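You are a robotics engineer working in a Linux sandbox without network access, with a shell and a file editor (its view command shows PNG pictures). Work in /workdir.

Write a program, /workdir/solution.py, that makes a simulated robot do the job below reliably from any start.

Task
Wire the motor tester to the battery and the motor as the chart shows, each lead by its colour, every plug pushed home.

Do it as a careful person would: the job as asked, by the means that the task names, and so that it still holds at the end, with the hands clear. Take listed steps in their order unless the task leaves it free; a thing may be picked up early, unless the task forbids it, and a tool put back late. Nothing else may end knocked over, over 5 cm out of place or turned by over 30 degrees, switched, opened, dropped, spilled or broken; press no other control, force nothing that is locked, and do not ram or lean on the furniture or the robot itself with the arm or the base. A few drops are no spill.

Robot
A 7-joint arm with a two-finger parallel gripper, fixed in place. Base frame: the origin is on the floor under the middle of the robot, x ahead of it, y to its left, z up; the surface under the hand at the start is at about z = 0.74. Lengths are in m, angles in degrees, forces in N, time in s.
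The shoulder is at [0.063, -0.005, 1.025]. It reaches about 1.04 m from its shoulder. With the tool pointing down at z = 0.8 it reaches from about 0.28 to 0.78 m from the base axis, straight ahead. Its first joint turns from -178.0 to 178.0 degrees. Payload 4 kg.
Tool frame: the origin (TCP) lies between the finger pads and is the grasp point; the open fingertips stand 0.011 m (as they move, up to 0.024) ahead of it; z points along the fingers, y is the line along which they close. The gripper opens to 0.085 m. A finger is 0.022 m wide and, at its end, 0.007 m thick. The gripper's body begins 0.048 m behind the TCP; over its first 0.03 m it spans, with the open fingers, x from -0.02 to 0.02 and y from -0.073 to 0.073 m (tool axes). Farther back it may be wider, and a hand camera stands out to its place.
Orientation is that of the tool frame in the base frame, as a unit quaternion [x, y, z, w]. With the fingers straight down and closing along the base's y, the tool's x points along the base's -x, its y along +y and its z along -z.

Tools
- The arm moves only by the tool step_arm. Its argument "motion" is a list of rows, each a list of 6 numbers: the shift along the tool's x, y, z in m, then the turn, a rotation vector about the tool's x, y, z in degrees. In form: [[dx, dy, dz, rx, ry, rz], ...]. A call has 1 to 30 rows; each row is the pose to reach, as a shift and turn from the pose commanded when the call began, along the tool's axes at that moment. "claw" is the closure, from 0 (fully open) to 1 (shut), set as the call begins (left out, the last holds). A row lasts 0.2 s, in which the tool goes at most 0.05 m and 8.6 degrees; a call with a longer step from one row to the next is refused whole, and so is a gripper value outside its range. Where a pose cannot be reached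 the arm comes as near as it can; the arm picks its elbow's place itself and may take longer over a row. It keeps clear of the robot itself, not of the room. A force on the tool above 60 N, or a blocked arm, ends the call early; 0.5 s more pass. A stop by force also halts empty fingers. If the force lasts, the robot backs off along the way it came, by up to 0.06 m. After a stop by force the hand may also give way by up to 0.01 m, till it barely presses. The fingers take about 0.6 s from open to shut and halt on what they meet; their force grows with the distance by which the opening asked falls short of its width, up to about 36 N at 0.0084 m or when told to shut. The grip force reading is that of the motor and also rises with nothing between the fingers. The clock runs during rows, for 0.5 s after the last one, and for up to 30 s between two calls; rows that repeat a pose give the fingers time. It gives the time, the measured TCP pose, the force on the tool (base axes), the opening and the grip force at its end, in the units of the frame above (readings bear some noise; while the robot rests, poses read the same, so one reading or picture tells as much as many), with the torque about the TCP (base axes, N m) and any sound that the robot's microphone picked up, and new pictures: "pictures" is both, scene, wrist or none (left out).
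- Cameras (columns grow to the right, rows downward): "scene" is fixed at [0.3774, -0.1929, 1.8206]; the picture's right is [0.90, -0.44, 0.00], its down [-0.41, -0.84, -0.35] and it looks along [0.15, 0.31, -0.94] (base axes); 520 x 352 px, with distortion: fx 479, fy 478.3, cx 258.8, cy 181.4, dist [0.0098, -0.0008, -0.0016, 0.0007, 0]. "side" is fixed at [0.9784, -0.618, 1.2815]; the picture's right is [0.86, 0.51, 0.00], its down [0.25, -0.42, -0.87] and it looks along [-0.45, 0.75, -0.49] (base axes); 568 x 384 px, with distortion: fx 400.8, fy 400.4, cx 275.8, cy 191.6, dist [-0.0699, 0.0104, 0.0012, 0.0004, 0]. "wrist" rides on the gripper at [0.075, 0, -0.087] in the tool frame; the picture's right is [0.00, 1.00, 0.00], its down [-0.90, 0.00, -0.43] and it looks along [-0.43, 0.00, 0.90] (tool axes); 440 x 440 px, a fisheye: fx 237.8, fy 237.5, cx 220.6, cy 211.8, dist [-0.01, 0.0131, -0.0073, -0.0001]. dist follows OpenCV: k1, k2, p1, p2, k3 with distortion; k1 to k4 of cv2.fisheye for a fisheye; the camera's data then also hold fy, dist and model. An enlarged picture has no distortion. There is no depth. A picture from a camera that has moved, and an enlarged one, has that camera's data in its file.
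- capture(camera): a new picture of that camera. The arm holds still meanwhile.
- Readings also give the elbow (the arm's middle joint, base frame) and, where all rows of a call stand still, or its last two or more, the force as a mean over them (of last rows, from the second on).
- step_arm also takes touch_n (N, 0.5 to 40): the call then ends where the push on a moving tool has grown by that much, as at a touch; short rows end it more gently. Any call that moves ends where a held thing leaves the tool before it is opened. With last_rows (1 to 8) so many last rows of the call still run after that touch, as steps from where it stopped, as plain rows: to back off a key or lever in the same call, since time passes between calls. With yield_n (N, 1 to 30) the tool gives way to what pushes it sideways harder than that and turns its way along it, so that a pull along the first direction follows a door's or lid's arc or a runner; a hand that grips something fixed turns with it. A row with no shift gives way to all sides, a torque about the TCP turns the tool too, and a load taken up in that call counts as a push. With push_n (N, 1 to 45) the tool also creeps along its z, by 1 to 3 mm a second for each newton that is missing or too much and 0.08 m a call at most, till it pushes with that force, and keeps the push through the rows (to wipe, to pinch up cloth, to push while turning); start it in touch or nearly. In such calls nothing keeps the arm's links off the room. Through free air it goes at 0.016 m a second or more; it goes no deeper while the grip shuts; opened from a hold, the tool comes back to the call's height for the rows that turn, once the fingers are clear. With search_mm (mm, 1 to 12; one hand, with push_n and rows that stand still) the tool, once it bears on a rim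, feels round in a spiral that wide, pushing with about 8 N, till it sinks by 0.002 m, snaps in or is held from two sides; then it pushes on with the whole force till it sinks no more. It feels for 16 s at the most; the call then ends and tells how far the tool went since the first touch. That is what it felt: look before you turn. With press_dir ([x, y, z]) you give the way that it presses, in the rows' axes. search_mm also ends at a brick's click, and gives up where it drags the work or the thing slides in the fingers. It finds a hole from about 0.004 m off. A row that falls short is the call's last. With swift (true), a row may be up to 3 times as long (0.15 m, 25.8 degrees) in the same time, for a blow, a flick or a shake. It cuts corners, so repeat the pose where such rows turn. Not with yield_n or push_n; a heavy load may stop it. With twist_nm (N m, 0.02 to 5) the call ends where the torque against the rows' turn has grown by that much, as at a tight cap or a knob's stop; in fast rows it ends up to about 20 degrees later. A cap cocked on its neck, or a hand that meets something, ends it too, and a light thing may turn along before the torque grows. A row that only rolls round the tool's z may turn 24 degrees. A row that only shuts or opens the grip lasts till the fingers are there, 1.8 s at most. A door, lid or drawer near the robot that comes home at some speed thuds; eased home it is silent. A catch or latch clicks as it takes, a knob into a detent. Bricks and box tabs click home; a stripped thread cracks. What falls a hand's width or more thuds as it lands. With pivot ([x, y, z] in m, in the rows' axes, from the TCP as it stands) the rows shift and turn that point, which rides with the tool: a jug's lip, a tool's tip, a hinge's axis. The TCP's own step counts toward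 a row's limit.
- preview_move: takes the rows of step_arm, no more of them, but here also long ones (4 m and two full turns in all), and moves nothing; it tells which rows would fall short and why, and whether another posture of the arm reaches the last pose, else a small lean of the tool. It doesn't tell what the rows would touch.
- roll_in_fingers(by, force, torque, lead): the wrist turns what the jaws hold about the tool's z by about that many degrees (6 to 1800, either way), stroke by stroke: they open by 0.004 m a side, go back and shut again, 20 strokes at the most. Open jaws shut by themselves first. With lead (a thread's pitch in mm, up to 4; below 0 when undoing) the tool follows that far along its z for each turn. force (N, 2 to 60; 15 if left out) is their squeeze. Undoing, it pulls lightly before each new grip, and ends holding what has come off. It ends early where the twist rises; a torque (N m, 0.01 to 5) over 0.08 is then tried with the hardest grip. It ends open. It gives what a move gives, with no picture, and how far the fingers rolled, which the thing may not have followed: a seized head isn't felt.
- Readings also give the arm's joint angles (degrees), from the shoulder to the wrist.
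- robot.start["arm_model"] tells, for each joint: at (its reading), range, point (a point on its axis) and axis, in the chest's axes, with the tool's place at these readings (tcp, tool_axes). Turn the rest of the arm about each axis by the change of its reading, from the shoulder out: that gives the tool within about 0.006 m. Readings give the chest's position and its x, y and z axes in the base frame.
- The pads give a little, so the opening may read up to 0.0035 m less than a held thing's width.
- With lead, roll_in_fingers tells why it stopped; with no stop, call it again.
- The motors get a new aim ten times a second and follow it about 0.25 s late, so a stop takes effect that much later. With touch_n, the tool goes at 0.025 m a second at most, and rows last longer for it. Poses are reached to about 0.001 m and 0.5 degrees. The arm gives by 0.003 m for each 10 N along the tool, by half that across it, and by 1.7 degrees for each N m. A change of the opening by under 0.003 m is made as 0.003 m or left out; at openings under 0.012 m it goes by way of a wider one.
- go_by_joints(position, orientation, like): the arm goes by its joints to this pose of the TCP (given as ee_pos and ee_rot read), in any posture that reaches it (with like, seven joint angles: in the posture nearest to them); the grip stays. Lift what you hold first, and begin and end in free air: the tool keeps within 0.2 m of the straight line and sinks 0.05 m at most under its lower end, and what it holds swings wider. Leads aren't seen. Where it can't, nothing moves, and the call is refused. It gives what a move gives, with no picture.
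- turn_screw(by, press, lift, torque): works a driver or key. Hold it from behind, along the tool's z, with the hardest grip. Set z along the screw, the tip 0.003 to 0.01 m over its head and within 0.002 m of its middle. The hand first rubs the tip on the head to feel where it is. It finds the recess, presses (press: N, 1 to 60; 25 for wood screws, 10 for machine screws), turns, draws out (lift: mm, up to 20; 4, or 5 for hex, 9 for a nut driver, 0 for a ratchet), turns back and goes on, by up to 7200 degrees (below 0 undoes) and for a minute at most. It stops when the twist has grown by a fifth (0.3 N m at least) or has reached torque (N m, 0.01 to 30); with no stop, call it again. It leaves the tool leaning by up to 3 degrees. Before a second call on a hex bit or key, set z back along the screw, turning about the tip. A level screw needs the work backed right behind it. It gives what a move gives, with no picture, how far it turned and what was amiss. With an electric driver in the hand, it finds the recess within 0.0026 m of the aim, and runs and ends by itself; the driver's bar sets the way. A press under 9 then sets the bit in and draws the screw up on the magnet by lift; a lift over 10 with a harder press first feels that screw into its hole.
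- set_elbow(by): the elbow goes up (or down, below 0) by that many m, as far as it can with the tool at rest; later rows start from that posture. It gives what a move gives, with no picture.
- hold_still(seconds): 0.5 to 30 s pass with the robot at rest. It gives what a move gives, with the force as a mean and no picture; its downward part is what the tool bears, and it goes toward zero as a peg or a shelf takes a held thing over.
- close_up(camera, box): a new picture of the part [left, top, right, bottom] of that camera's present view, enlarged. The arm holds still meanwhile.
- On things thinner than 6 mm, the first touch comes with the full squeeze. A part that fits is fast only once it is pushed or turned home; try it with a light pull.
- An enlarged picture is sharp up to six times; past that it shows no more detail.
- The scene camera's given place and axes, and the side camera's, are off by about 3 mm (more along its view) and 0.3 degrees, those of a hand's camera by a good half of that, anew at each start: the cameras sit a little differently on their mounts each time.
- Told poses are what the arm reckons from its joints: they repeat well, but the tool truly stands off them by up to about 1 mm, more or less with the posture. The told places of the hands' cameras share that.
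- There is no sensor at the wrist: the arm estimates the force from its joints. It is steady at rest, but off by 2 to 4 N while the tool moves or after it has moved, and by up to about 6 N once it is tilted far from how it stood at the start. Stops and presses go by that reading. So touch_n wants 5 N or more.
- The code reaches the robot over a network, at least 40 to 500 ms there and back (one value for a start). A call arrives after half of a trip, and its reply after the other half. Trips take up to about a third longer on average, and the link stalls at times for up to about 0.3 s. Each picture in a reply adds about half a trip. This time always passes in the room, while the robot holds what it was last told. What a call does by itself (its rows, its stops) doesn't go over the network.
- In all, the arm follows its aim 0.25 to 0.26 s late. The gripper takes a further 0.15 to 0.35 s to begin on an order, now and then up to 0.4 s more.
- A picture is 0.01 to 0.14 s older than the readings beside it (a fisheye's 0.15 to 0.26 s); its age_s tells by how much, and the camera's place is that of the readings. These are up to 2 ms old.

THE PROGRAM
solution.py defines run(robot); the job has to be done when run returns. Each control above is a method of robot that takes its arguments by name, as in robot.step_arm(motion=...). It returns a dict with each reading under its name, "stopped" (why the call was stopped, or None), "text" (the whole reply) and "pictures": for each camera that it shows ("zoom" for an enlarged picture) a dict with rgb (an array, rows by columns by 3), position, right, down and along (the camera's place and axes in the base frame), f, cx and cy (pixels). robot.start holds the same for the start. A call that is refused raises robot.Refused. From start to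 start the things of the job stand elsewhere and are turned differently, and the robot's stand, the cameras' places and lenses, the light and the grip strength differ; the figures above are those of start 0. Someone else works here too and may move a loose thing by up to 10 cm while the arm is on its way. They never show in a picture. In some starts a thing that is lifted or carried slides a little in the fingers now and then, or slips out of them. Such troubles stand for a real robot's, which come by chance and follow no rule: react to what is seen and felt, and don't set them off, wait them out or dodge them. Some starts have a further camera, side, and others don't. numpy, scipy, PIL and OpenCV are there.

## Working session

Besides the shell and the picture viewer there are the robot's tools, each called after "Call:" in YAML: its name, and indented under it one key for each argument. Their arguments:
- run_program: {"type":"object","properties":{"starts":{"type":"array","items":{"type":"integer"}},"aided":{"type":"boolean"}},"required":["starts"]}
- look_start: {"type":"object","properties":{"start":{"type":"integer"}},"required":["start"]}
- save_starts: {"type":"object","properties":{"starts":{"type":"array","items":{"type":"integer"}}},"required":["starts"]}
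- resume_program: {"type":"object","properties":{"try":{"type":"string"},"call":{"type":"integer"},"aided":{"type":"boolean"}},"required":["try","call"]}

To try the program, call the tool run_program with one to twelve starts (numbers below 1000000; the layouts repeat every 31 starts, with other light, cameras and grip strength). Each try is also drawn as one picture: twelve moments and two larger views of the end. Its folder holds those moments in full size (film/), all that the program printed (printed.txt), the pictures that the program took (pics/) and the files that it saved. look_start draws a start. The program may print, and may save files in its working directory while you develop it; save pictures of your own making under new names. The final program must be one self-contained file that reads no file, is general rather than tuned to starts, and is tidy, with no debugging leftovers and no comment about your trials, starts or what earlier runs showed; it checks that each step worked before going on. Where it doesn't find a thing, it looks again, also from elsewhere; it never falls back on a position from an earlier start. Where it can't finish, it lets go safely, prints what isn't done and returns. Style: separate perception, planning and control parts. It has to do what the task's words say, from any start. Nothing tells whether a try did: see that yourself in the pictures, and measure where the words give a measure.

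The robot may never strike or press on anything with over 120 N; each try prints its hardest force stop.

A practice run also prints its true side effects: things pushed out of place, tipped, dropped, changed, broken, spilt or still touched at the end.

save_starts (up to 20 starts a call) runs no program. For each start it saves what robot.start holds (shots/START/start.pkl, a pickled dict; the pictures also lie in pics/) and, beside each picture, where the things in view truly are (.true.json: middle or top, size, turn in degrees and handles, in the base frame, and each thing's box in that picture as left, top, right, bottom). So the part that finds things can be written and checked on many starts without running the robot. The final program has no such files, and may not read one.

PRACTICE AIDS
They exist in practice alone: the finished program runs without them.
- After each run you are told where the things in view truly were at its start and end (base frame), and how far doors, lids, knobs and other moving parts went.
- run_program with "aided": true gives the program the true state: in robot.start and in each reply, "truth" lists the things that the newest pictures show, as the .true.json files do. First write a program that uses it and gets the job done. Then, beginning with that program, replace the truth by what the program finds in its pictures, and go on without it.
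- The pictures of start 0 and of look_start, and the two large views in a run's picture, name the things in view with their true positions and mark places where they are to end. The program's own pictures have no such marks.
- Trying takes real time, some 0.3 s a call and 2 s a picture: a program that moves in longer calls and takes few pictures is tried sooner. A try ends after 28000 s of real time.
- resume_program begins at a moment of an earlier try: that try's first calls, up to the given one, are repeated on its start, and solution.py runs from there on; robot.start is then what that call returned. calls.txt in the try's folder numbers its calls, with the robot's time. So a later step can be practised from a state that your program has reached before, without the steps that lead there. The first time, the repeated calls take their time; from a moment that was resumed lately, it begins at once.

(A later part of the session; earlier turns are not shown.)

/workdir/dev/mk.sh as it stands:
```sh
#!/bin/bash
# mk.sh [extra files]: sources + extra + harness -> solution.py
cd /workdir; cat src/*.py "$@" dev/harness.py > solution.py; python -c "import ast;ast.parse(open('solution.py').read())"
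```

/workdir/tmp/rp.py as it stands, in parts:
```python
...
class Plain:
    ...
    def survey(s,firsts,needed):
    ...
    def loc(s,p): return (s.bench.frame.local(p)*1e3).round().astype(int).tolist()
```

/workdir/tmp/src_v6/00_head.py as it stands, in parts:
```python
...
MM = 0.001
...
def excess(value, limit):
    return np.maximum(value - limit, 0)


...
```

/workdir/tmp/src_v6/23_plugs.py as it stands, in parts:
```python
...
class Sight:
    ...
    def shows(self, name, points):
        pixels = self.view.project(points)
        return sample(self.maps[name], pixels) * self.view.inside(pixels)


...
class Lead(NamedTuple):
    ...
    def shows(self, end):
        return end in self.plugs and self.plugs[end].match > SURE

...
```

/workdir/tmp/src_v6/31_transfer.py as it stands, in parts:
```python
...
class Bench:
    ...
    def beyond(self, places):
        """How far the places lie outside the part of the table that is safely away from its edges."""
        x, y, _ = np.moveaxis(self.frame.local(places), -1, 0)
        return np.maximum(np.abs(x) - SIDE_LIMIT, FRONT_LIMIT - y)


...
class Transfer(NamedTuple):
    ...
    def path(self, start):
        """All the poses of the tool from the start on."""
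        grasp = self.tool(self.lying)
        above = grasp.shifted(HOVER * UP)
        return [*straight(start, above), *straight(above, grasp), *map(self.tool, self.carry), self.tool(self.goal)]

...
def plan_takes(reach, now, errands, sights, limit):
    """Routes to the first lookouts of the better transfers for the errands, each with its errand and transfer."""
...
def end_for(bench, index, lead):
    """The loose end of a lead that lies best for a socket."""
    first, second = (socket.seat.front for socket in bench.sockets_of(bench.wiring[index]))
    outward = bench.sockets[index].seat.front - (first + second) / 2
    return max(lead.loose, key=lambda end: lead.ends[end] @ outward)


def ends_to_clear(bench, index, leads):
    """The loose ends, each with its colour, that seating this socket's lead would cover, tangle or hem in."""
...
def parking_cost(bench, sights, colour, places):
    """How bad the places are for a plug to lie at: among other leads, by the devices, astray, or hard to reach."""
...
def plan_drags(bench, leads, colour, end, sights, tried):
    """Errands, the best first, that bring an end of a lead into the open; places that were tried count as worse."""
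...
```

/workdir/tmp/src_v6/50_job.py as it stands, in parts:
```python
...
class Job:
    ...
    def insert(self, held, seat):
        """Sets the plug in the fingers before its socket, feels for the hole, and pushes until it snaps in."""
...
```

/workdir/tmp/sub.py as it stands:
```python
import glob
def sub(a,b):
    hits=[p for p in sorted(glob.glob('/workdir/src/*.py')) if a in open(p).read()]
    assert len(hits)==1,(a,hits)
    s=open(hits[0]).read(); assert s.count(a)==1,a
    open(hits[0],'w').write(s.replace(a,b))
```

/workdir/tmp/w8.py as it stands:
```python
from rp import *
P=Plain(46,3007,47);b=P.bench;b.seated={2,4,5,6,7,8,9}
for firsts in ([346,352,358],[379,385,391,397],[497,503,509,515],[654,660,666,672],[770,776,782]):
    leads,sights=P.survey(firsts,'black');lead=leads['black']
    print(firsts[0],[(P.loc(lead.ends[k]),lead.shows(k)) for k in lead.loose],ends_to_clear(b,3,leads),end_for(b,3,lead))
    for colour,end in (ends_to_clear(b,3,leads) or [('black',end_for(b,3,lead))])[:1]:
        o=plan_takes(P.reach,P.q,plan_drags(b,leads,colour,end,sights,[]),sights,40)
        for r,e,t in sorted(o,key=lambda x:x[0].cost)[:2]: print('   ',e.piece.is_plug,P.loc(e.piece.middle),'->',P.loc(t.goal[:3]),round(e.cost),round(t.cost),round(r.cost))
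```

Call:
run_program:
  starts: [3024,3025,3026,3027,3028,3029,3030,3031,3032,3033,3034,3035]
  aided: false

```text
start 3024: the program ran to its end; ended at 1036 s after 548 calls; force stops 0; side effects: none; picture: runs/054_start3024/film.png
truly, at the start (base frame, m): black lead middle [0.448, 0.374, 0.745]; black plug middle [0.366, 0.515, 0.746], turned -60.0 degrees; black plug middle [0.552, 0.242, 0.746], turned -164.0 degrees; red lead middle [0.498, 0.282, 0.743]; red plug middle [0.381, 0.412, 0.746], turned -141.0 degrees; red plug middle [0.618, 0.155, 0.746], turned 48.0 degrees; blue lead middle [0.721, 0.052, 0.743]; blue plug middle [0.586, 0.126, 0.746], turned -123.0 degrees; blue plug middle [0.858, -0.016, 0.746], turned 63.0 degrees; yellow lead middle [0.61, 0.113, 0.744]; yellow plug middle [0.474, 0.18, 0.746], turned 90.0 degrees; yellow plug middle [0.75, 0.059, 0.746], turned -129.0 degrees; orange lead middle [0.629, -0.063, 0.743]; orange plug middle [0.501, 0.021, 0.746], turned 56.0 degrees; orange plug middle [0.754, -0.15, 0.746], turned -128.0 degrees
truly, at the end (base frame, m): black lead middle [0.462, 0.291, 0.793]; black plug middle [0.492, 0.39, 0.78], turned -9.0 degrees; black plug middle [0.537, 0.269, 0.774], turned -9.0 degrees; red lead middle [0.424, 0.353, 0.806]; red plug middle [0.412, 0.471, 0.78], turned -151.0 degrees; red plug middle [0.512, 0.294, 0.774], turned 135.0 degrees; blue lead middle [0.585, 0.123, 0.765]; blue plug middle [0.57, 0.236, 0.774], turned 155.0 degrees; blue plug middle [0.7, 0.106, 0.774], turned -44.0 degrees; yellow lead middle [0.61, 0.098, 0.771]; yellow plug middle [0.595, 0.211, 0.774], turned -68.0 degrees; yellow plug middle [0.725, 0.081, 0.774], turned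 135.0 degrees; orange lead middle [0.633, 0.072, 0.771]; orange plug middle [0.619, 0.187, 0.774], turned 164.0 degrees; orange plug middle [0.749, 0.057, 0.774], turned 76.0 degrees; wiring chart middle [0.768, 0.371, 0.873], turned -44.0 degrees
The blue plug for the tester: something is in the fingers' way.
seated 10 cpu 51

start 3025: the program ran to its end; ended at 790 s after 422 calls; force stops 0; side effects: none; picture: runs/054_start3025/film.png
truly, at the start (base frame, m): black lead middle [0.342, 0.375, 0.743]; black plug middle [0.23, 0.495, 0.746], turned 70.0 degrees; black plug middle [0.455, 0.254, 0.746], turned 146.0 degrees; red lead middle [0.263, 0.343, 0.743]; red plug middle [0.152, 0.478, 0.746], turned -143.0 degrees; red plug middle [0.378, 0.211, 0.746], turned 46.0 degrees; blue lead middle [0.708, 0.091, 0.743]; blue plug middle [0.588, 0.185, 0.746], turned -129.0 degrees; blue plug middle [0.832, 0.002, 0.746], turned 54.0 degrees; yellow lead middle [0.61, 0.016, 0.743]; yellow plug middle [0.496, 0.117, 0.746], turned 93.0 degrees; yellow plug middle [0.728, -0.083, 0.746], turned 145.0 degrees; orange lead middle [0.615, 0.019, 0.744]; orange plug middle [0.543, 0.151, 0.746], turned -143.0 degrees; orange plug middle [0.688, -0.113, 0.746], turned 31.0 degrees
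truly, at the end (base frame, m): black lead middle [0.474, 0.34, 0.809]; black plug middle [0.457, 0.426, 0.78], turned 30.0 degrees; black plug middle [0.501, 0.305, 0.774], turned -45.0 degrees; red lead middle [0.394, 0.388, 0.803]; red plug middle [0.376, 0.506, 0.78], turned -15.0 degrees; red plug middle [0.476, 0.329, 0.774], turned -40.0 degrees; blue lead middle [0.55, 0.159, 0.765]; blue plug middle [0.535, 0.271, 0.774], turned 168.0 degrees; blue plug middle [0.665, 0.141, 0.774], turned -40.0 degrees; yellow lead middle [0.573, 0.134, 0.769]; yellow plug middle [0.559, 0.247, 0.774], turned 178.0 degrees; yellow plug middle [0.689, 0.117, 0.774], turned -28.0 degrees; orange lead middle [0.598, 0.108, 0.767]; orange plug middle [0.584, 0.222, 0.774], turned 169.0 degrees; orange plug middle [0.714, 0.092, 0.774], turned 21.0 degrees; wiring chart middle [0.731, 0.399, 0.873], turned -56.0 degrees
seated 10 cpu 33

start 3026: the program ran to its end; ended at 832 s after 412 calls; force stops 0; side effects: none; picture: runs/054_start3026/film.png
truly, at the start (base frame, m): black lead middle [0.301, 0.584, 0.743]; black plug middle [0.199, 0.714, 0.746], turned 65.0 degrees; black plug middle [0.403, 0.455, 0.746], turned 141.0 degrees; red lead middle [0.213, 0.431, 0.743]; red plug middle [0.127, 0.584, 0.746], turned -153.0 degrees; red plug middle [0.302, 0.281, 0.746], turned 35.0 degrees; blue lead middle [0.551, 0.254, 0.743]; blue plug middle [0.417, 0.329, 0.746], turned 65.0 degrees; blue plug middle [0.687, 0.184, 0.746], turned -32.0 degrees; yellow lead middle [0.644, 0.206, 0.743]; yellow plug middle [0.55, 0.327, 0.746], turned -142.0 degrees; yellow plug middle [0.738, 0.086, 0.746], turned -149.0 degrees; orange lead middle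 [0.538, 0.085, 0.743]; orange plug middle [0.404, 0.158, 0.746], turned 61.0 degrees; orange plug middle [0.67, 0.008, 0.746], turned -123.0 degrees; wiring chart middle [0.735, 0.518, 0.873], turned -40.0 degrees
truly, at the end (base frame, m): black lead middle [0.408, 0.446, 0.8]; black plug middle [0.422, 0.532, 0.78], turned 18.0 degrees; black plug middle [0.466, 0.411, 0.774], turned 12.0 degrees; red lead middle [0.358, 0.494, 0.803]; red plug middle [0.341, 0.612, 0.78], turned -15.0 degrees; red plug middle [0.441, 0.436, 0.774], turned -36.0 degrees; blue lead middle [0.515, 0.263, 0.766]; blue plug middle [0.499, 0.378, 0.774], turned -45.0 degrees; blue plug middle [0.629, 0.247, 0.774], turned -45.0 degrees; yellow lead middle [0.54, 0.242, 0.768]; yellow plug middle [0.524, 0.353, 0.774], turned -45.0 degrees; yellow plug middle [0.654, 0.223, 0.774], turned -46.0 degrees; orange lead middle [0.563, 0.213, 0.769]; orange plug middle [0.549, 0.328, 0.774], turned -132.0 degrees; orange plug middle [0.679, 0.198, 0.774], turned 8.0 degrees
seated 10 cpu 32

start 3027: the program ran to its end; ended at 922 s after 451 calls; force stops 0; side effects: none; picture: runs/054_start3027/film.png
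truly, at the start (base frame, m): black lead middle [0.338, 0.481, 0.743]; black plug middle [0.205, 0.578, 0.746], turned 81.0 degrees; black plug middle [0.471, 0.383, 0.746], turned 157.0 degrees; red lead middle [0.281, 0.332, 0.743]; red plug middle [0.185, 0.478, 0.746], turned -149.0 degrees; red plug middle [0.38, 0.188, 0.746], turned 39.0 degrees; blue lead middle [0.628, 0.199, 0.743]; blue plug middle [0.527, 0.314, 0.746], turned -139.0 degrees; blue plug middle [0.728, 0.083, 0.746], turned 48.0 degrees; yellow lead middle [0.614, 0.114, 0.743]; yellow plug middle [0.491, 0.206, 0.746], turned -128.0 degrees; yellow plug middle [0.737, 0.023, 0.746], turned -126.0 degrees; orange lead middle [0.572, 0.251, 0.748]; orange plug middle [0.439, 0.325, 0.746], turned -121.0 degrees; orange plug middle [0.705, 0.176, 0.746], turned 55.0 degrees
truly, at the end (base frame, m): black lead middle [0.433, 0.401, 0.809]; black plug middle [0.457, 0.496, 0.78], turned 162.0 degrees; black plug middle [0.501, 0.375, 0.774], turned -58.0 degrees; red lead middle [0.394, 0.458, 0.803]; red plug middle [0.376, 0.577, 0.78], turned -16.0 degrees; red plug middle [0.477, 0.4, 0.774], turned -10.0 degrees; blue lead middle [0.557, 0.229, 0.759]; blue plug middle [0.535, 0.342, 0.774], turned 35.0 degrees; blue plug middle [0.665, 0.212, 0.774], turned -26.0 degrees; yellow lead middle [0.572, 0.204, 0.769]; yellow plug middle [0.559, 0.317, 0.774], turned 147.0 degrees; yellow plug middle [0.689, 0.187, 0.774], turned -5.0 degrees; orange lead middle [0.602, 0.177, 0.768]; orange plug middle [0.584, 0.293, 0.774], turned 135.0 degrees; orange plug middle [0.714, 0.163, 0.774], turned 134.0 degrees; wiring chart middle [0.658, 0.512, 0.873], turned -49.0 degrees
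seated 10 cpu 38

start 3028: the program ran to its end; ended at 810 s after 492 calls; force stops 0; side effects: none; picture: runs/054_start3028/film.png
truly, at the start (base frame, m): black lead middle [0.37, 0.457, 0.743]; black plug middle [0.235, 0.552, 0.746], turned 82.0 degrees; black plug middle [0.505, 0.362, 0.746], turned 158.0 degrees; red lead middle [0.292, 0.325, 0.743]; red plug middle [0.201, 0.475, 0.746], turned -151.0 degrees; red plug middle [0.387, 0.178, 0.746], turned 37.0 degrees; blue lead middle [0.463, 0.208, 0.743]; blue plug middle [0.358, 0.319, 0.746], turned -137.0 degrees; blue plug middle [0.573, 0.101, 0.746], turned 45.0 degrees; yellow lead middle [0.648, 0.136, 0.743]; yellow plug middle [0.528, 0.231, 0.746], turned -129.0 degrees; yellow plug middle [0.768, 0.041, 0.746], turned -128.0 degrees; orange lead middle [0.578, 0.087, 0.743]; orange plug middle [0.455, 0.178, 0.746], turned 53.0 degrees; orange plug middle [0.697, -0.008, 0.746], turned -132.0 degrees
truly, at the end (base frame, m): black lead middle [0.399, 0.435, 0.804]; black plug middle [0.421, 0.532, 0.78], turned -151.0 degrees; black plug middle [0.466, 0.411, 0.774], turned 135.0 degrees; red lead middle [0.358, 0.494, 0.801]; red plug middle [0.341, 0.612, 0.78], turned -16.0 degrees; red plug middle [0.441, 0.436, 0.774], turned -115.0 degrees; blue lead middle [0.515, 0.271, 0.765]; blue plug middle [0.499, 0.377, 0.774], turned -41.0 degrees; blue plug middle [0.629, 0.248, 0.774], turned -45.0 degrees; yellow lead middle [0.54, 0.241, 0.762]; yellow plug middle [0.524, 0.353, 0.774], turned -159.0 degrees; yellow plug middle [0.654, 0.223, 0.774], turned -36.0 degrees; orange lead middle [0.562, 0.214, 0.769]; orange plug middle [0.549, 0.328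, 0.774], turned 140.0 degrees; orange plug middle [0.679, 0.198, 0.774], turned 23.0 degrees; wiring chart middle [0.617, 0.537, 0.873], turned -41.0 degrees
seated 10 cpu 48

start 3029: the program ran to its end; ended at 911 s after 461 calls; force stops 0; side effects: none; picture: runs/054_start3029/film.png
truly, at the start (base frame, m): black lead middle [0.449, 0.306, 0.743]; black plug middle [0.32, 0.409, 0.746], turned 90.0 degrees; black plug middle [0.577, 0.202, 0.746], turned -168.0 degrees; red lead middle [0.358, 0.34, 0.743]; red plug middle [0.225, 0.454, 0.746], turned -132.0 degrees; red plug middle [0.495, 0.231, 0.746], turned 56.0 degrees; blue lead middle [0.737, 0.033, 0.743]; blue plug middle [0.645, 0.156, 0.746], turned -147.0 degrees; blue plug middle [0.833, -0.086, 0.746], turned 38.0 degrees; yellow lead middle [0.628, 0.143, 0.748]; yellow plug middle [0.528, 0.259, 0.746], turned -125.0 degrees; yellow plug middle [0.731, 0.029, 0.746], turned -135.0 degrees; orange lead middle [0.507, -0.036, 0.743]; orange plug middle [0.395, 0.069, 0.746], turned 46.0 degrees; orange plug middle [0.615, -0.144, 0.746], turned -138.0 degrees; wiring chart middle [0.679, 0.464, 0.873], turned -50.0 degrees
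truly, at the end (base frame, m): black lead middle [0.485, 0.303, 0.825]; black plug middle [0.492, 0.39, 0.78], turned 75.0 degrees; black plug middle [0.537, 0.269, 0.774], turned -45.0 degrees; red lead middle [0.429, 0.353, 0.802]; red plug middle [0.412, 0.471, 0.78], turned -15.0 degrees; red plug middle [0.512, 0.294, 0.774], turned -31.0 degrees; blue lead middle [0.586, 0.123, 0.764]; blue plug middle [0.57, 0.236, 0.774], turned -59.0 degrees; blue plug middle [0.7, 0.106, 0.774], turned -43.0 degrees; yellow lead middle [0.612, 0.095, 0.766]; yellow plug middle [0.595, 0.211, 0.774], turned -51.0 degrees; yellow plug middle [0.725, 0.081, 0.774], turned 112.0 degrees; orange lead middle [0.633, 0.072, 0.769]; orange plug middle [0.619, 0.187, 0.774], turned 167.0 degrees; orange plug middle [0.749, 0.057, 0.774], turned 18.0 degrees; wiring chart middle [0.679, 0.464, 0.873], turned -50.0 degrees
seated 10 cpu 42

start 3030: the program ran to its end; ended at 827 s after 439 calls; force stops 0; side effects: none; picture: runs/054_start3030/film.png
truly, at the start (base frame, m): black lead middle [0.456, 0.084, 0.743]; black plug middle [0.454, 0.25, 0.746], turned 28.0 degrees; black plug middle [0.458, -0.08, 0.746], turned 104.0 degrees; red lead middle [0.316, -0.003, 0.743]; red plug middle [0.321, 0.172, 0.746], turned 176.0 degrees; red plug middle [0.317, -0.178, 0.746], turned 5.0 degrees; blue lead middle [0.494, -0.245, 0.743]; blue plug middle [0.496, -0.092, 0.746], turned 178.0 degrees; blue plug middle [0.498, -0.398, 0.746], turned 4.0 degrees; yellow lead middle [0.495, -0.339, 0.745]; yellow plug middle [0.514, -0.186, 0.746], turned 163.0 degrees; yellow plug middle [0.485, -0.491, 0.746], turned 164.0 degrees; orange lead middle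 [0.3, -0.309, 0.743]; orange plug middle [0.286, -0.156, 0.746], turned 4.0 degrees; orange plug middle [0.308, -0.461, 0.746], turned -180.0 degrees
truly, at the end (base frame, m): black lead middle [0.499, -0.024, 0.794]; black plug middle [0.574, 0.028, 0.78], turned -60.0 degrees; black plug middle [0.52, -0.089, 0.774], turned -26.0 degrees; red lead middle [0.502, 0.046, 0.804]; red plug middle [0.574, 0.142, 0.78], turned -60.0 degrees; red plug middle [0.52, -0.054, 0.774], turned 30.0 degrees; blue lead middle [0.451, -0.225, 0.767]; blue plug middle [0.52, -0.136, 0.774], turned -102.0 degrees; blue plug middle [0.52, -0.32, 0.774], turned -1.0 degrees; yellow lead middle [0.45, -0.263, 0.769]; yellow plug middle [0.52, -0.171, 0.774], turned 90.0 degrees; yellow plug middle [0.52, -0.355, 0.774], turned 90.0 degrees; orange lead middle [0.449, -0.296, 0.77]; orange plug middle [0.52, -0.206, 0.774], turned 105.0 degrees; orange plug middle [0.52, -0.39, 0.774], turned -50.0 degrees; wiring chart middle [0.788, -0.001, 0.873], turned -97.0 degrees
seated 10 cpu 41

start 3031: the program ran to its end; ended at 855 s after 439 calls; force stops 0; side effects: none; picture: runs/054_start3031/film.png
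truly, at the start (base frame, m): black lead middle [0.409, 0.479, 0.743]; black plug middle [0.276, 0.576, 0.746], turned 81.0 degrees; black plug middle [0.542, 0.381, 0.746], turned 157.0 degrees; red lead middle [0.337, 0.395, 0.743]; red plug middle [0.231, 0.534, 0.746], turned -145.0 degrees; red plug middle [0.446, 0.259, 0.746], turned 43.0 degrees; blue lead middle [0.702, 0.175, 0.743]; blue plug middle [0.592, 0.282, 0.746], turned -135.0 degrees; blue plug middle [0.815, 0.072, 0.746], turned 47.0 degrees; yellow lead middle [0.496, 0.128, 0.743]; yellow plug middle [0.375, 0.222, 0.746], turned -129.0 degrees; yellow plug middle [0.617, 0.035, 0.746], turned -126.0 degrees; orange lead middle [0.612, 0.125, 0.743]; orange plug middle [0.545, 0.263, 0.746], turned 25.0 degrees; orange plug middle [0.674, -0.015, 0.746], turned -159.0 degrees
truly, at the end (base frame, m): black lead middle [0.542, 0.414, 0.806]; black plug middle [0.528, 0.497, 0.78], turned 30.0 degrees; black plug middle [0.572, 0.375, 0.774], turned -42.0 degrees; red lead middle [0.465, 0.459, 0.803]; red plug middle [0.447, 0.577, 0.78], turned -15.0 degrees; red plug middle [0.547, 0.4, 0.774], turned -60.0 degrees; blue lead middle [0.621, 0.23, 0.764]; blue plug middle [0.605, 0.342, 0.774], turned 143.0 degrees; blue plug middle [0.735, 0.212, 0.774], turned -22.0 degrees; yellow lead middle [0.644, 0.204, 0.768]; yellow plug middle [0.63, 0.317, 0.774], turned 161.0 degrees; yellow plug middle [0.76, 0.187, 0.774], turned -16.0 degrees; orange lead middle [0.679, 0.185, 0.771]; orange plug middle [0.655, 0.293, 0.774], turned 157.0 degrees; orange plug middle [0.785, 0.163, 0.774], turned -44.0 degrees; wiring chart middle [0.764, 0.511, 0.873], turned -45.0 degrees
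The yellow plug for the tester: the plug slipped out of the fingers.
seated 10 cpu 34

start 3032: the program ran to its end; ended at 984 s after 494 calls; force stops 0; side effects: none; picture: runs/054_start3032/film.png
truly, at the start (base frame, m): black lead middle [0.403, 0.351, 0.743]; black plug middle [0.264, 0.44, 0.746], turned 84.0 degrees; black plug middle [0.542, 0.262, 0.746], turned 160.0 degrees; red lead middle [0.34, 0.179, 0.743]; red plug middle [0.227, 0.313, 0.746], turned -142.0 degrees; red plug middle [0.456, 0.049, 0.746], turned 46.0 degrees; blue lead middle [0.706, 0.105, 0.743]; blue plug middle [0.598, 0.213, 0.746], turned 49.0 degrees; blue plug middle [0.817, -0.001, 0.746], turned 165.0 degrees; yellow lead middle [0.498, 0.002, 0.743]; yellow plug middle [0.421, 0.134, 0.746], turned -150.0 degrees; yellow plug middle [0.576, -0.13, 0.746], turned -147.0 degrees; orange lead middle [0.639, -0.019, 0.743]; orange plug middle [0.528, 0.087, 0.746], turned 46.0 degrees; orange plug middle [0.746, -0.127, 0.746], turned -138.0 degrees
truly, at the end (base frame, m): black lead middle [0.474, 0.3, 0.801]; black plug middle [0.492, 0.39, 0.78], turned -15.0 degrees; black plug middle [0.537, 0.269, 0.774], turned 103.0 degrees; red lead middle [0.429, 0.352, 0.804]; red plug middle [0.412, 0.471, 0.78], turned -19.0 degrees; red plug middle [0.512, 0.294, 0.774], turned -38.0 degrees; blue lead middle [0.585, 0.124, 0.765]; blue plug middle [0.57, 0.236, 0.774], turned 134.0 degrees; blue plug middle [0.7, 0.106, 0.774], turned 91.0 degrees; yellow lead middle [0.608, 0.098, 0.769]; yellow plug middle [0.595, 0.211, 0.774], turned -112.0 degrees; yellow plug middle [0.725, 0.081, 0.774], turned -19.0 degrees; orange lead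 middle [0.634, 0.072, 0.767]; orange plug middle [0.619, 0.187, 0.774], turned 170.0 degrees; orange plug middle [0.749, 0.057, 0.774], turned -13.0 degrees; wiring chart middle [0.681, 0.498, 0.873], turned -50.0 degrees
seated 10 cpu 50

start 3033: the program ran to its end; ended at 938 s after 448 calls; force stops 0; side effects: none; picture: runs/054_start3033/film.png
truly, at the start (base frame, m): black lead middle [0.414, 0.536, 0.743]; black plug middle [0.3, 0.656, 0.746], turned 70.0 degrees; black plug middle [0.527, 0.416, 0.746], turned 146.0 degrees; red lead middle [0.338, 0.367, 0.743]; red plug middle [0.245, 0.515, 0.746], turned -150.0 degrees; red plug middle [0.435, 0.221, 0.746], turned 38.0 degrees; blue lead middle [0.755, 0.163, 0.743]; blue plug middle [0.626, 0.246, 0.746], turned -124.0 degrees; blue plug middle [0.886, 0.084, 0.746], turned 59.0 degrees; yellow lead middle [0.566, 0.191, 0.743]; yellow plug middle [0.459, 0.3, 0.746], turned -136.0 degrees; yellow plug middle [0.674, 0.083, 0.746], turned -135.0 degrees; orange lead middle [0.621, 0.076, 0.743]; orange plug middle [0.509, 0.18, 0.746], turned 46.0 degrees; orange plug middle [0.73, -0.032, 0.746], turned -138.0 degrees
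truly, at the end (base frame, m): black lead middle [0.503, 0.399, 0.793]; black plug middle [0.528, 0.496, 0.78], turned -175.0 degrees; black plug middle [0.572, 0.375, 0.774], turned 128.0 degrees; red lead middle [0.464, 0.459, 0.801]; red plug middle [0.447, 0.577, 0.78], turned -14.0 degrees; red plug middle [0.547, 0.4, 0.774], turned -46.0 degrees; blue lead middle [0.621, 0.23, 0.764]; blue plug middle [0.605, 0.342, 0.774], turned 161.0 degrees; blue plug middle [0.735, 0.212, 0.774], turned 11.0 degrees; yellow lead middle [0.644, 0.205, 0.766]; yellow plug middle [0.63, 0.317, 0.774], turned 168.0 degrees; yellow plug middle [0.76, 0.187, 0.774], turned 16.0 degrees; orange lead middle [0.669, 0.178, 0.768]; orange plug middle [0.655, 0.293, 0.774], turned -82.0 degrees; orange plug middle [0.785, 0.163, 0.774], turned 24.0 degrees; wiring chart middle [0.756, 0.551, 0.873], turned -57.0 degrees
The red plug for the tester: the plug slipped out of the fingers.
The black plug for the battery: the plug does not go in.
seated 10 cpu 31

start 3034: the program ran to its end; ended at 928 s after 512 calls; force stops 0; side effects: none; picture: runs/054_start3034/film.png
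truly, at the start (base frame, m): black lead middle [0.465, 0.475, 0.743]; black plug middle [0.383, 0.616, 0.746], turned 37.0 degrees; black plug middle [0.57, 0.344, 0.746], turned -163.0 degrees; red lead middle [0.378, 0.312, 0.743]; red plug middle [0.279, 0.456, 0.746], turned -148.0 degrees; red plug middle [0.481, 0.171, 0.746], turned 45.0 degrees; blue lead middle [0.744, 0.199, 0.743]; blue plug middle [0.638, 0.31, 0.746], turned -137.0 degrees; blue plug middle [0.853, 0.093, 0.746], turned 45.0 degrees; yellow lead middle [0.595, 0.163, 0.743]; yellow plug middle [0.469, 0.249, 0.746], turned -125.0 degrees; yellow plug middle [0.722, 0.077, 0.746], turned -124.0 degrees; orange lead middle [0.511, 0.151, 0.747]; orange plug middle [0.374, 0.221, 0.746], turned 67.0 degrees; orange plug middle [0.642, 0.072, 0.746], turned 109.0 degrees
truly, at the end (base frame, m): black lead middle [0.497, 0.399, 0.791]; black plug middle [0.528, 0.496, 0.78], turned -17.0 degrees; black plug middle [0.572, 0.375, 0.774], turned -28.0 degrees; red lead middle [0.46, 0.459, 0.803]; red plug middle [0.447, 0.577, 0.78], turned -151.0 degrees; red plug middle [0.547, 0.4, 0.774], turned 135.0 degrees; blue lead middle [0.62, 0.23, 0.764]; blue plug middle [0.605, 0.342, 0.774], turned 135.0 degrees; blue plug middle [0.735, 0.212, 0.774], turned -44.0 degrees; yellow lead middle [0.644, 0.205, 0.765]; yellow plug middle [0.63, 0.317, 0.774], turned 133.0 degrees; yellow plug middle [0.76, 0.187, 0.774], turned -37.0 degrees; orange lead middle [0.682, 0.18, 0.773]; orange plug middle [0.655, 0.293, 0.774], turned -156.0 degrees; orange plug middle [0.785, 0.163, 0.774], turned 162.0 degrees
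seated 10 cpu 46

start 3035: the program ran to its end; ended at 1216 s after 671 calls; force stops 0; side effects: none; picture: runs/054_start3035/film.png
truly, at the start (base frame, m): black lead middle [0.531, 0.069, 0.744]; black plug middle [0.557, 0.231, 0.746], turned 11.0 degrees; black plug middle [0.522, -0.097, 0.746], turned 154.0 degrees; red lead middle [0.482, 0.081, 0.743]; red plug middle [0.481, 0.256, 0.746], turned 178.0 degrees; red plug middle [0.489, -0.094, 0.746], turned 6.0 degrees; blue lead middle [0.498, -0.349, 0.743]; blue plug middle [0.505, -0.196, 0.746], turned 177.0 degrees; blue plug middle [0.497, -0.502, 0.746], turned -1.0 degrees; yellow lead middle [0.404, -0.247, 0.743]; yellow plug middle [0.393, -0.094, 0.746], turned -176.0 degrees; yellow plug middle [0.416, -0.4, 0.746], turned -174.0 degrees; orange lead middle [0.431, -0.317, 0.743]; orange plug middle [0.418, -0.164, 0.746], turned 4.0 degrees; orange plug middle [0.439, -0.47, 0.746], turned -180.0 degrees
truly, at the end (base frame, m): black lead middle [0.499, -0.01, 0.811]; black plug middle [0.574, 0.028, 0.78], turned 120.0 degrees; black plug middle [0.52, -0.089, 0.774], turned -89.0 degrees; red lead middle [0.507, 0.038, 0.816]; red plug middle [0.574, 0.142, 0.78], turned 120.0 degrees; red plug middle [0.52, -0.054, 0.774], turned -105.0 degrees; blue lead middle [0.451, -0.227, 0.767]; blue plug middle [0.52, -0.136, 0.774], turned -90.0 degrees; blue plug middle [0.52, -0.32, 0.774], turned -93.0 degrees; yellow lead middle [0.449, -0.26, 0.77]; yellow plug middle [0.52, -0.171, 0.774], turned 90.0 degrees; yellow plug middle [0.52, -0.355, 0.774], turned 92.0 degrees; orange lead middle [0.449, -0.297, 0.769]; orange plug middle [0.52, -0.206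, 0.774], turned -90.0 degrees; orange plug middle [0.52, -0.39, 0.774], turned -90.0 degrees; wiring chart middle [0.764, -0.036, 0.873], turned -80.0 degrees
seated 10 cpu 76
```

```bash
cd /workdir && python -m dev.sum 54 '*' 30 | grep -v "None$" | cut -c1-180
```

```text
054_start3024 attempts 16 drags 6 none 1 snaps 10
    blue 4 [114|207|p43] TROUBLE something is in the fingers' way
    black 1 [505|946|p177] push 4 tip [3.24, -0.17, 0.9] ang 1.1 heard: snap |  w 11.9 [89, 58, 37, 98, 33, 28, 67]
    red 0 [530|1001|p183] push 4 tip [2.32, 0.5, 0.93] ang 1.8 heard: snap |  w 11.5 [63, 61, -27, 85, 76, 75, 38]
054_start3025 attempts 13 drags 3 none 1 snaps 10
054_start3026 attempts 12 drags 2 none 1 snaps 10
    blue 4 [213|418|p77] push 4 tip [-6.78, 0.26, -1.08] ang 2.1  |  w 11.5 [38, 45, -2, 89, 1, 38, 4]
    blue 4 [214|421|p77] push 0 tip [1.59, 0.36, 2.41] ang 4.7 heard: snap | None w 11.5 [39, 48, -2, 84, 1, 44, 4]
    black 1 [369|739|p117] push 4 tip [1.11, -0.13, 2.28] ang 1.6 heard: snap |  w 12.2 [71, 64, -14, 69, 65, 71, 50]
054_start3027 attempts 14 drags 4 none 2 snaps 10
054_start3028 attempts 12 drags 2 none 1 snaps 10
    red 2 [387|620|p149] push 4 tip [-3.59, -0.46, -0.82] ang 1.4  |  w 11.5 [22, 56, -50, 88, 56, 52, -45]
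054_start3029 attempts 13 drags 3 none 1 snaps 10
    blue 7 [227|430|p89] push 4 tip [-8.2, -0.28, -1.7] ang 1.7  |  w 11.5 [-2, 55, -17, 69, 11, 51, 31]
    blue 7 [228|433|p89] push 0 tip [-8.05, -0.45, -0.25] ang 3.5  | None w 11.5 [-2, 56, -17, 66, 11, 55, 31]
    blue 7 [231|440|p89] push 7 tip [-2.47, -0.74, 0.69] ang 1.3  |  w 11.5 [-2, 56, -17, 69, 11, 51, 31]
    blue 7 [232|443|p89] push 0 tip [3.28, -0.46, 3.03] ang 3.5 heard: snap | None w 11.5 [0, 58, -16, 64, 11, 56, 31]
054_start3030 attempts 13 drags 3 none 0 snaps 10
    red 0 [428|809|p134] out yellow 35 m 0.85 1.5
054_start3031 attempts 13 drags 2 none 0 snaps 10
    yellow 5 [227|426|p75] STOP step_arm stopped in row 4: the held thing left the tool; the commanded pose is now the measured one [1.4, 0.9, -0.8]
    yellow 5 [227|426|p75] ODD put back 0.0
    yellow 5 [244|454|p78] TROUBLE the plug slipped out of the fingers
054_start3032 attempts 14 drags 4 none 2 snaps 10
054_start3033 attempts 13 drags 1 none 0 snaps 10
    red 2 [269|532|p83] STOP step_arm stopped in row 3: the held thing left the tool; the commanded pose is now the measured one [1.0, 0.5, 1.3]
    red 2 [269|532|p83] ODD put back 0.0
    red 2 [286|561|p86] TROUBLE the plug slipped out of the fingers
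    black 1 [360|732|p104] push 4 tip [-10.55, -4.79, 7.74] ang 0.9  | None w 11.6 [81, 61, 30, 76, 30, 40, 78]
    black 1 [360|732|p104] ODD put back 11.6
    black 1 [380|786|p107] TROUBLE the plug does not go in
054_start3034 attempts 14 drags 4 none 1 snaps 10
054_start3035 attempts 19 drags 9 none 5 snaps 10
    red 2 [510|901|p201] ODD beyond red [[-580, -57, 6], [-247, -60, 6]]
    black 1 [607|1088|p229] push 4 tip [1.06, 0.2, 2.25] ang 1.5 heard: snap |  w 11.5 [4, 61, -44, 104, 88, 84, 25]
    red 0 [653|1186|p241] push 4 tip [3.6, 0.12, 1.46] ang 2.1 heard: snap |  w 11.5 [58, 58, 26, 91, 33, 50, 54]
```

```bash
cd /workdir; grep -v -E "\] out|down err" runs/054_start3035/ev.txt | awk -F'[][|]' '$2>380 && $2<560' | cut -c1-150; echo; grep -A3 -F "[387|620" runs/054_start3028/ev.txt | cut -c1-170; python tmp/ovp.py 54 3035 54 400 560
```

```text
[383|682|p151] take tilt 10 open 20 sink 4.7 cost 6 turn 81 end -0 roll 0 w 11.5 to [254, 0, 34] [-42, 48, 10, 91, -4, 33, -30]
[388|698|p151] push 4 tip [-0.39, 0.87, 0.54] ang 1.2 heard: snap |  w 11.5 [-53, 51, -16, 80, 9, 45, 37]
[390|700|p151] == attempt yellow 5
[415|729|p167] survey 4 red:[-389,-49],[-47,-41] yel:[-72,-128],[221,-158] bla:[-463,-219],[-187,-74]
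[422|744|p169] inspect plug ([-71, -128, 6] h-179 p0 m0.89) was [-72, -128, 6]
[426|752|p169] take tilt 10 open 20 sink 4.7 cost 2 turn -91 end 0 roll 0 w 11.5 to [35, 0, 34] [-25, 37, -7, 122, -12, 25, 121]
[431|770|p169] push 4 tip [0.91, 0.73, 0.38] ang 1.7 heard: snap |  w 11.5 [-10, 39, 19, 107, -31, 32, 50]
[433|772|p169] == attempt yellow 8
[440|777|p173] survey 1 yel:[214,-159]
[447|789|p175] inspect plug ([215, -160, 6] h8 p0 m0.88) was [214, -159, 6]
[451|797|p175] take tilt 10 open 20 sink 4.7 cost 6 turn 82 end -0 roll 0 w 11.5 to [219, 0, 34] [-36, 40, 12, 112, -4, 21, -35]
[456|813|p175] push 4 tip [-0.82, 0.57, 1.02] ang 1.8 heard: snap |  w 11.5 [-52, 49, -18, 84, 11, 43, 32]
[458|816|p175] == attempt red 2
[477|840|p187] survey 3 red:[-389,-50],[-47,-41] bla:[-462,-219],[-186,-73]
[477|840|p187] take None
[477|840|p187] drag red [-47, -41, 6]
[484|854|p189] inspect cable ([-258, -52, 2] h-153 p0 m0.98) was [-258, -52, 2]
[488|862|p189] take tilt 0 open 14 sink 1.7 cost 0 turn 0 end -63 roll 0 w 3.2 to [-446, -86, 6] [12, 41, -7, 108, 9, 31, -88]
[491|877|p189] == attempt red 2
[510|901|p201] survey 3 red:[-580,-57],[-247,-60] bla:[-463,-219],[-188,-73]
[510|901|p201] ODD beyond red [[-580, -57, 6], [-247, -60, 6]]
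[510|901|p201] drag red [-580, -57, 6]
[517|915|p203] inspect cable ([-541, -70, 6] h166 p0 m0.99) was [-541, -70, 2]
[521|923|p203] take tilt 0 open 14 sink 4.7 cost 0 turn 0 end 76 roll 0 w 3.2 to [-434, -107, 6] [40, 53, -9, 79, 10, 49, 24]
[524|935|p203] == attempt red 2
[543|959|p215] survey 3 red:[-456,-104],[-243,-49] bla:[-463,-218],[-188,-73]
[550|968|p217] inspect plug ([-244, -49, 6] h44 p0 m0.93) was [-243, -49, 6]
[554|976|p217] take tilt 10 open 20 sink 4.7 cost 0 turn 46 end 0 roll 0 w 11.5 to [-82, 0, 34] [20, 39, -3, 114, 26, 25, -91]
[558|994|p217] push 4 tip [-0.84, 0.78, 0.94] ang 1.6 heard: snap |  w 11.5 [-23, 38, -22, 112, 30, 26, -20]

[387|620|p149] push 4 tip [-3.59, -0.46, -0.82] ang 1.4  |  w 11.5 [22, 56, -50, 88, 56, 52, -45]
[388|623|p149] push 0 tip [1.63, -0.39, 2.09] ang 3.6 heard: snap | None w 11.5 [23, 58, -50, 84, 54, 56, -42]
[390|626|p149] == attempt black 3
[409|644|p161] survey 3 red:[-270,-155] bla:[-171,-63],[-438,-100]
```

View /workdir/tmp/a.png

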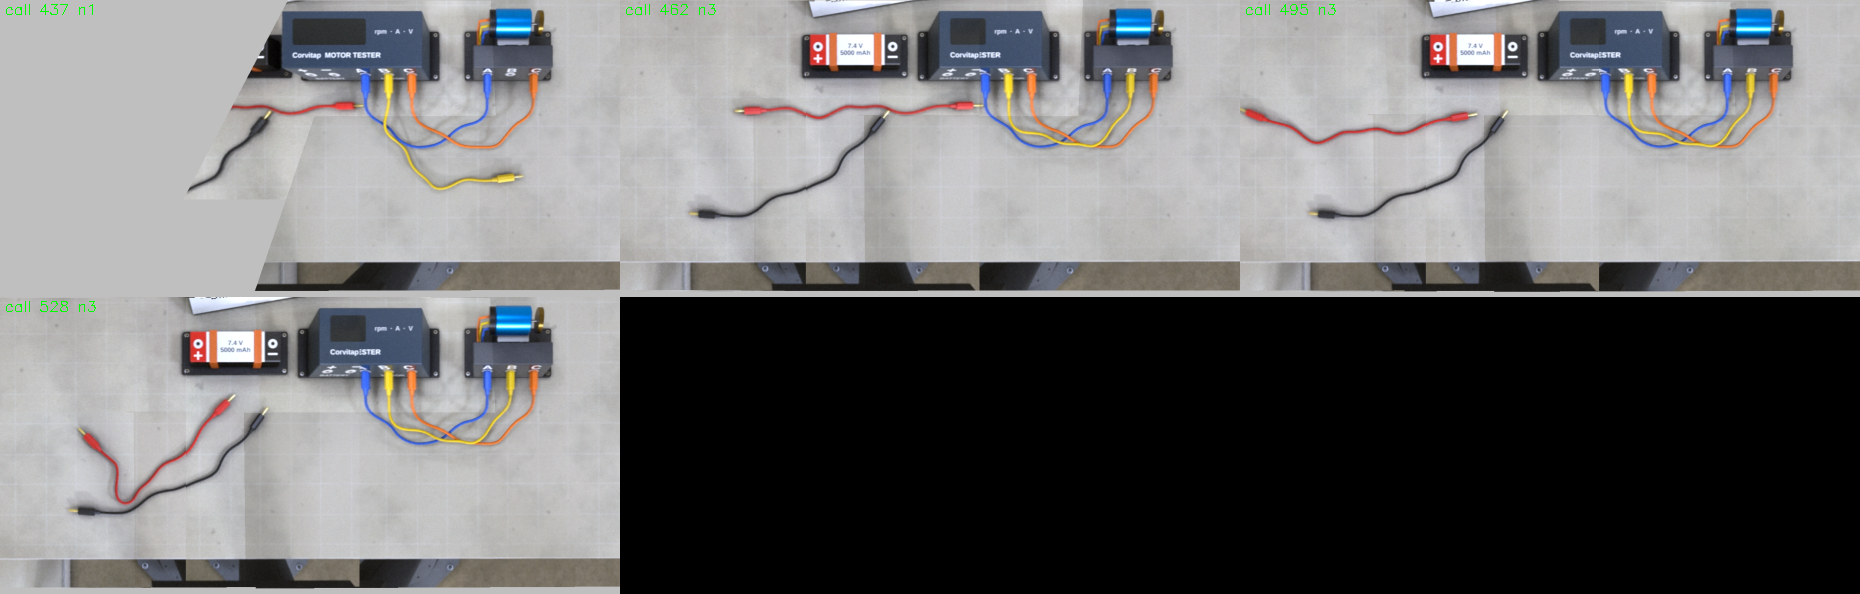

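```bash
cd /workdir && python - <<'E'
import sys; sys.path.insert(0,'tmp')
from sub import sub
sub('''def plan_shift(bench, colour, shift, piece, sights):''','''def pushed(end, handles, shifts):
    """Where a loose end comes to lie, for each handle and shift, if the lead is stiff enough to push it ahead."""
    ways = (end - handles) * [1, 1, 0]
    ways /= np.linalg.norm(ways, axis=1, keepdims=True) + MM
    return end + excess(ways @ shifts.T, 0)[..., None] * ways[:, None]


def plan_shift(bench, colour, shift, piece, sights):''')
sub('''            costs += parking_cost(bench, sights, colour, after)
''','''            costs += parking_cost(bench, sights, colour, after)
            costs += 1000 * excess(bench.beyond(pushed(place, handles, shifts)), max(0, bench.beyond(place)))
''')
E
cat > tmp/w9.py <<'E'
from rp import *
P=Plain(54,3035,54);b=P.bench;b.seated={4,5,6,7,8,9}
leads,sights=P.survey([462,468,474],'red');lead=leads['red']
print([(P.loc(lead.ends[k]),lead.shows(k)) for k in lead.loose],ends_to_clear(b,2,leads))
o=plan_takes(P.reach,P.q,plan_drags(b,leads,'red',end_for(b,2,lead),sights,[]),sights,40)
for r,e,t in sorted(o,key=lambda x:x[0].cost)[:3]: print('   ',e.piece.is_plug,P.loc(e.piece.middle),'->',P.loc(t.goal[:3]),round(e.cost),round(t.cost),round(r.cost))
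E
python tmp/w9.py; python tmp/w8.py | head -8; cat src/*.py | awk 'length>120' | wc -l; sh dev/mk.sh; cp -r src tmp/src_v7
```

```text
[([-386, -48, 6], np.True_), ([-44, -41, 6], np.True_)] []
    False [-107, -46, 2] -> [-74, -162, 6] 18 2 32
    False [-114, -48, 2] -> [-107, -192, 6] 19 0 32
    False [-114, -48, 2] -> [-107, -192, 6] 19 0 32
346 [([-391, 5, 6], np.True_), ([-155, -132, 6], np.True_)] [] 1
    False [-199, -40, 2] -> [-281, -187, 6] 20 2 24
    False [-199, -40, 2] -> [-281, -187, 6] 20 2 24
379 [([-347, -69, 6], np.True_), ([-618, -29, 2], False)] [('black', 1)] 0
    False [-400, -69, 2] -> [-244, -71, 6] 14 0 16
    False [-408, -70, 2] -> [-266, -85, 6] 14 0 16
497 [([-398, -80, 6], np.True_), ([-627, -55, 2], False)] [('black', 1)] 0
    False [-554, -77, 2] -> [-413, -203, 6] 12 0 15
0
```

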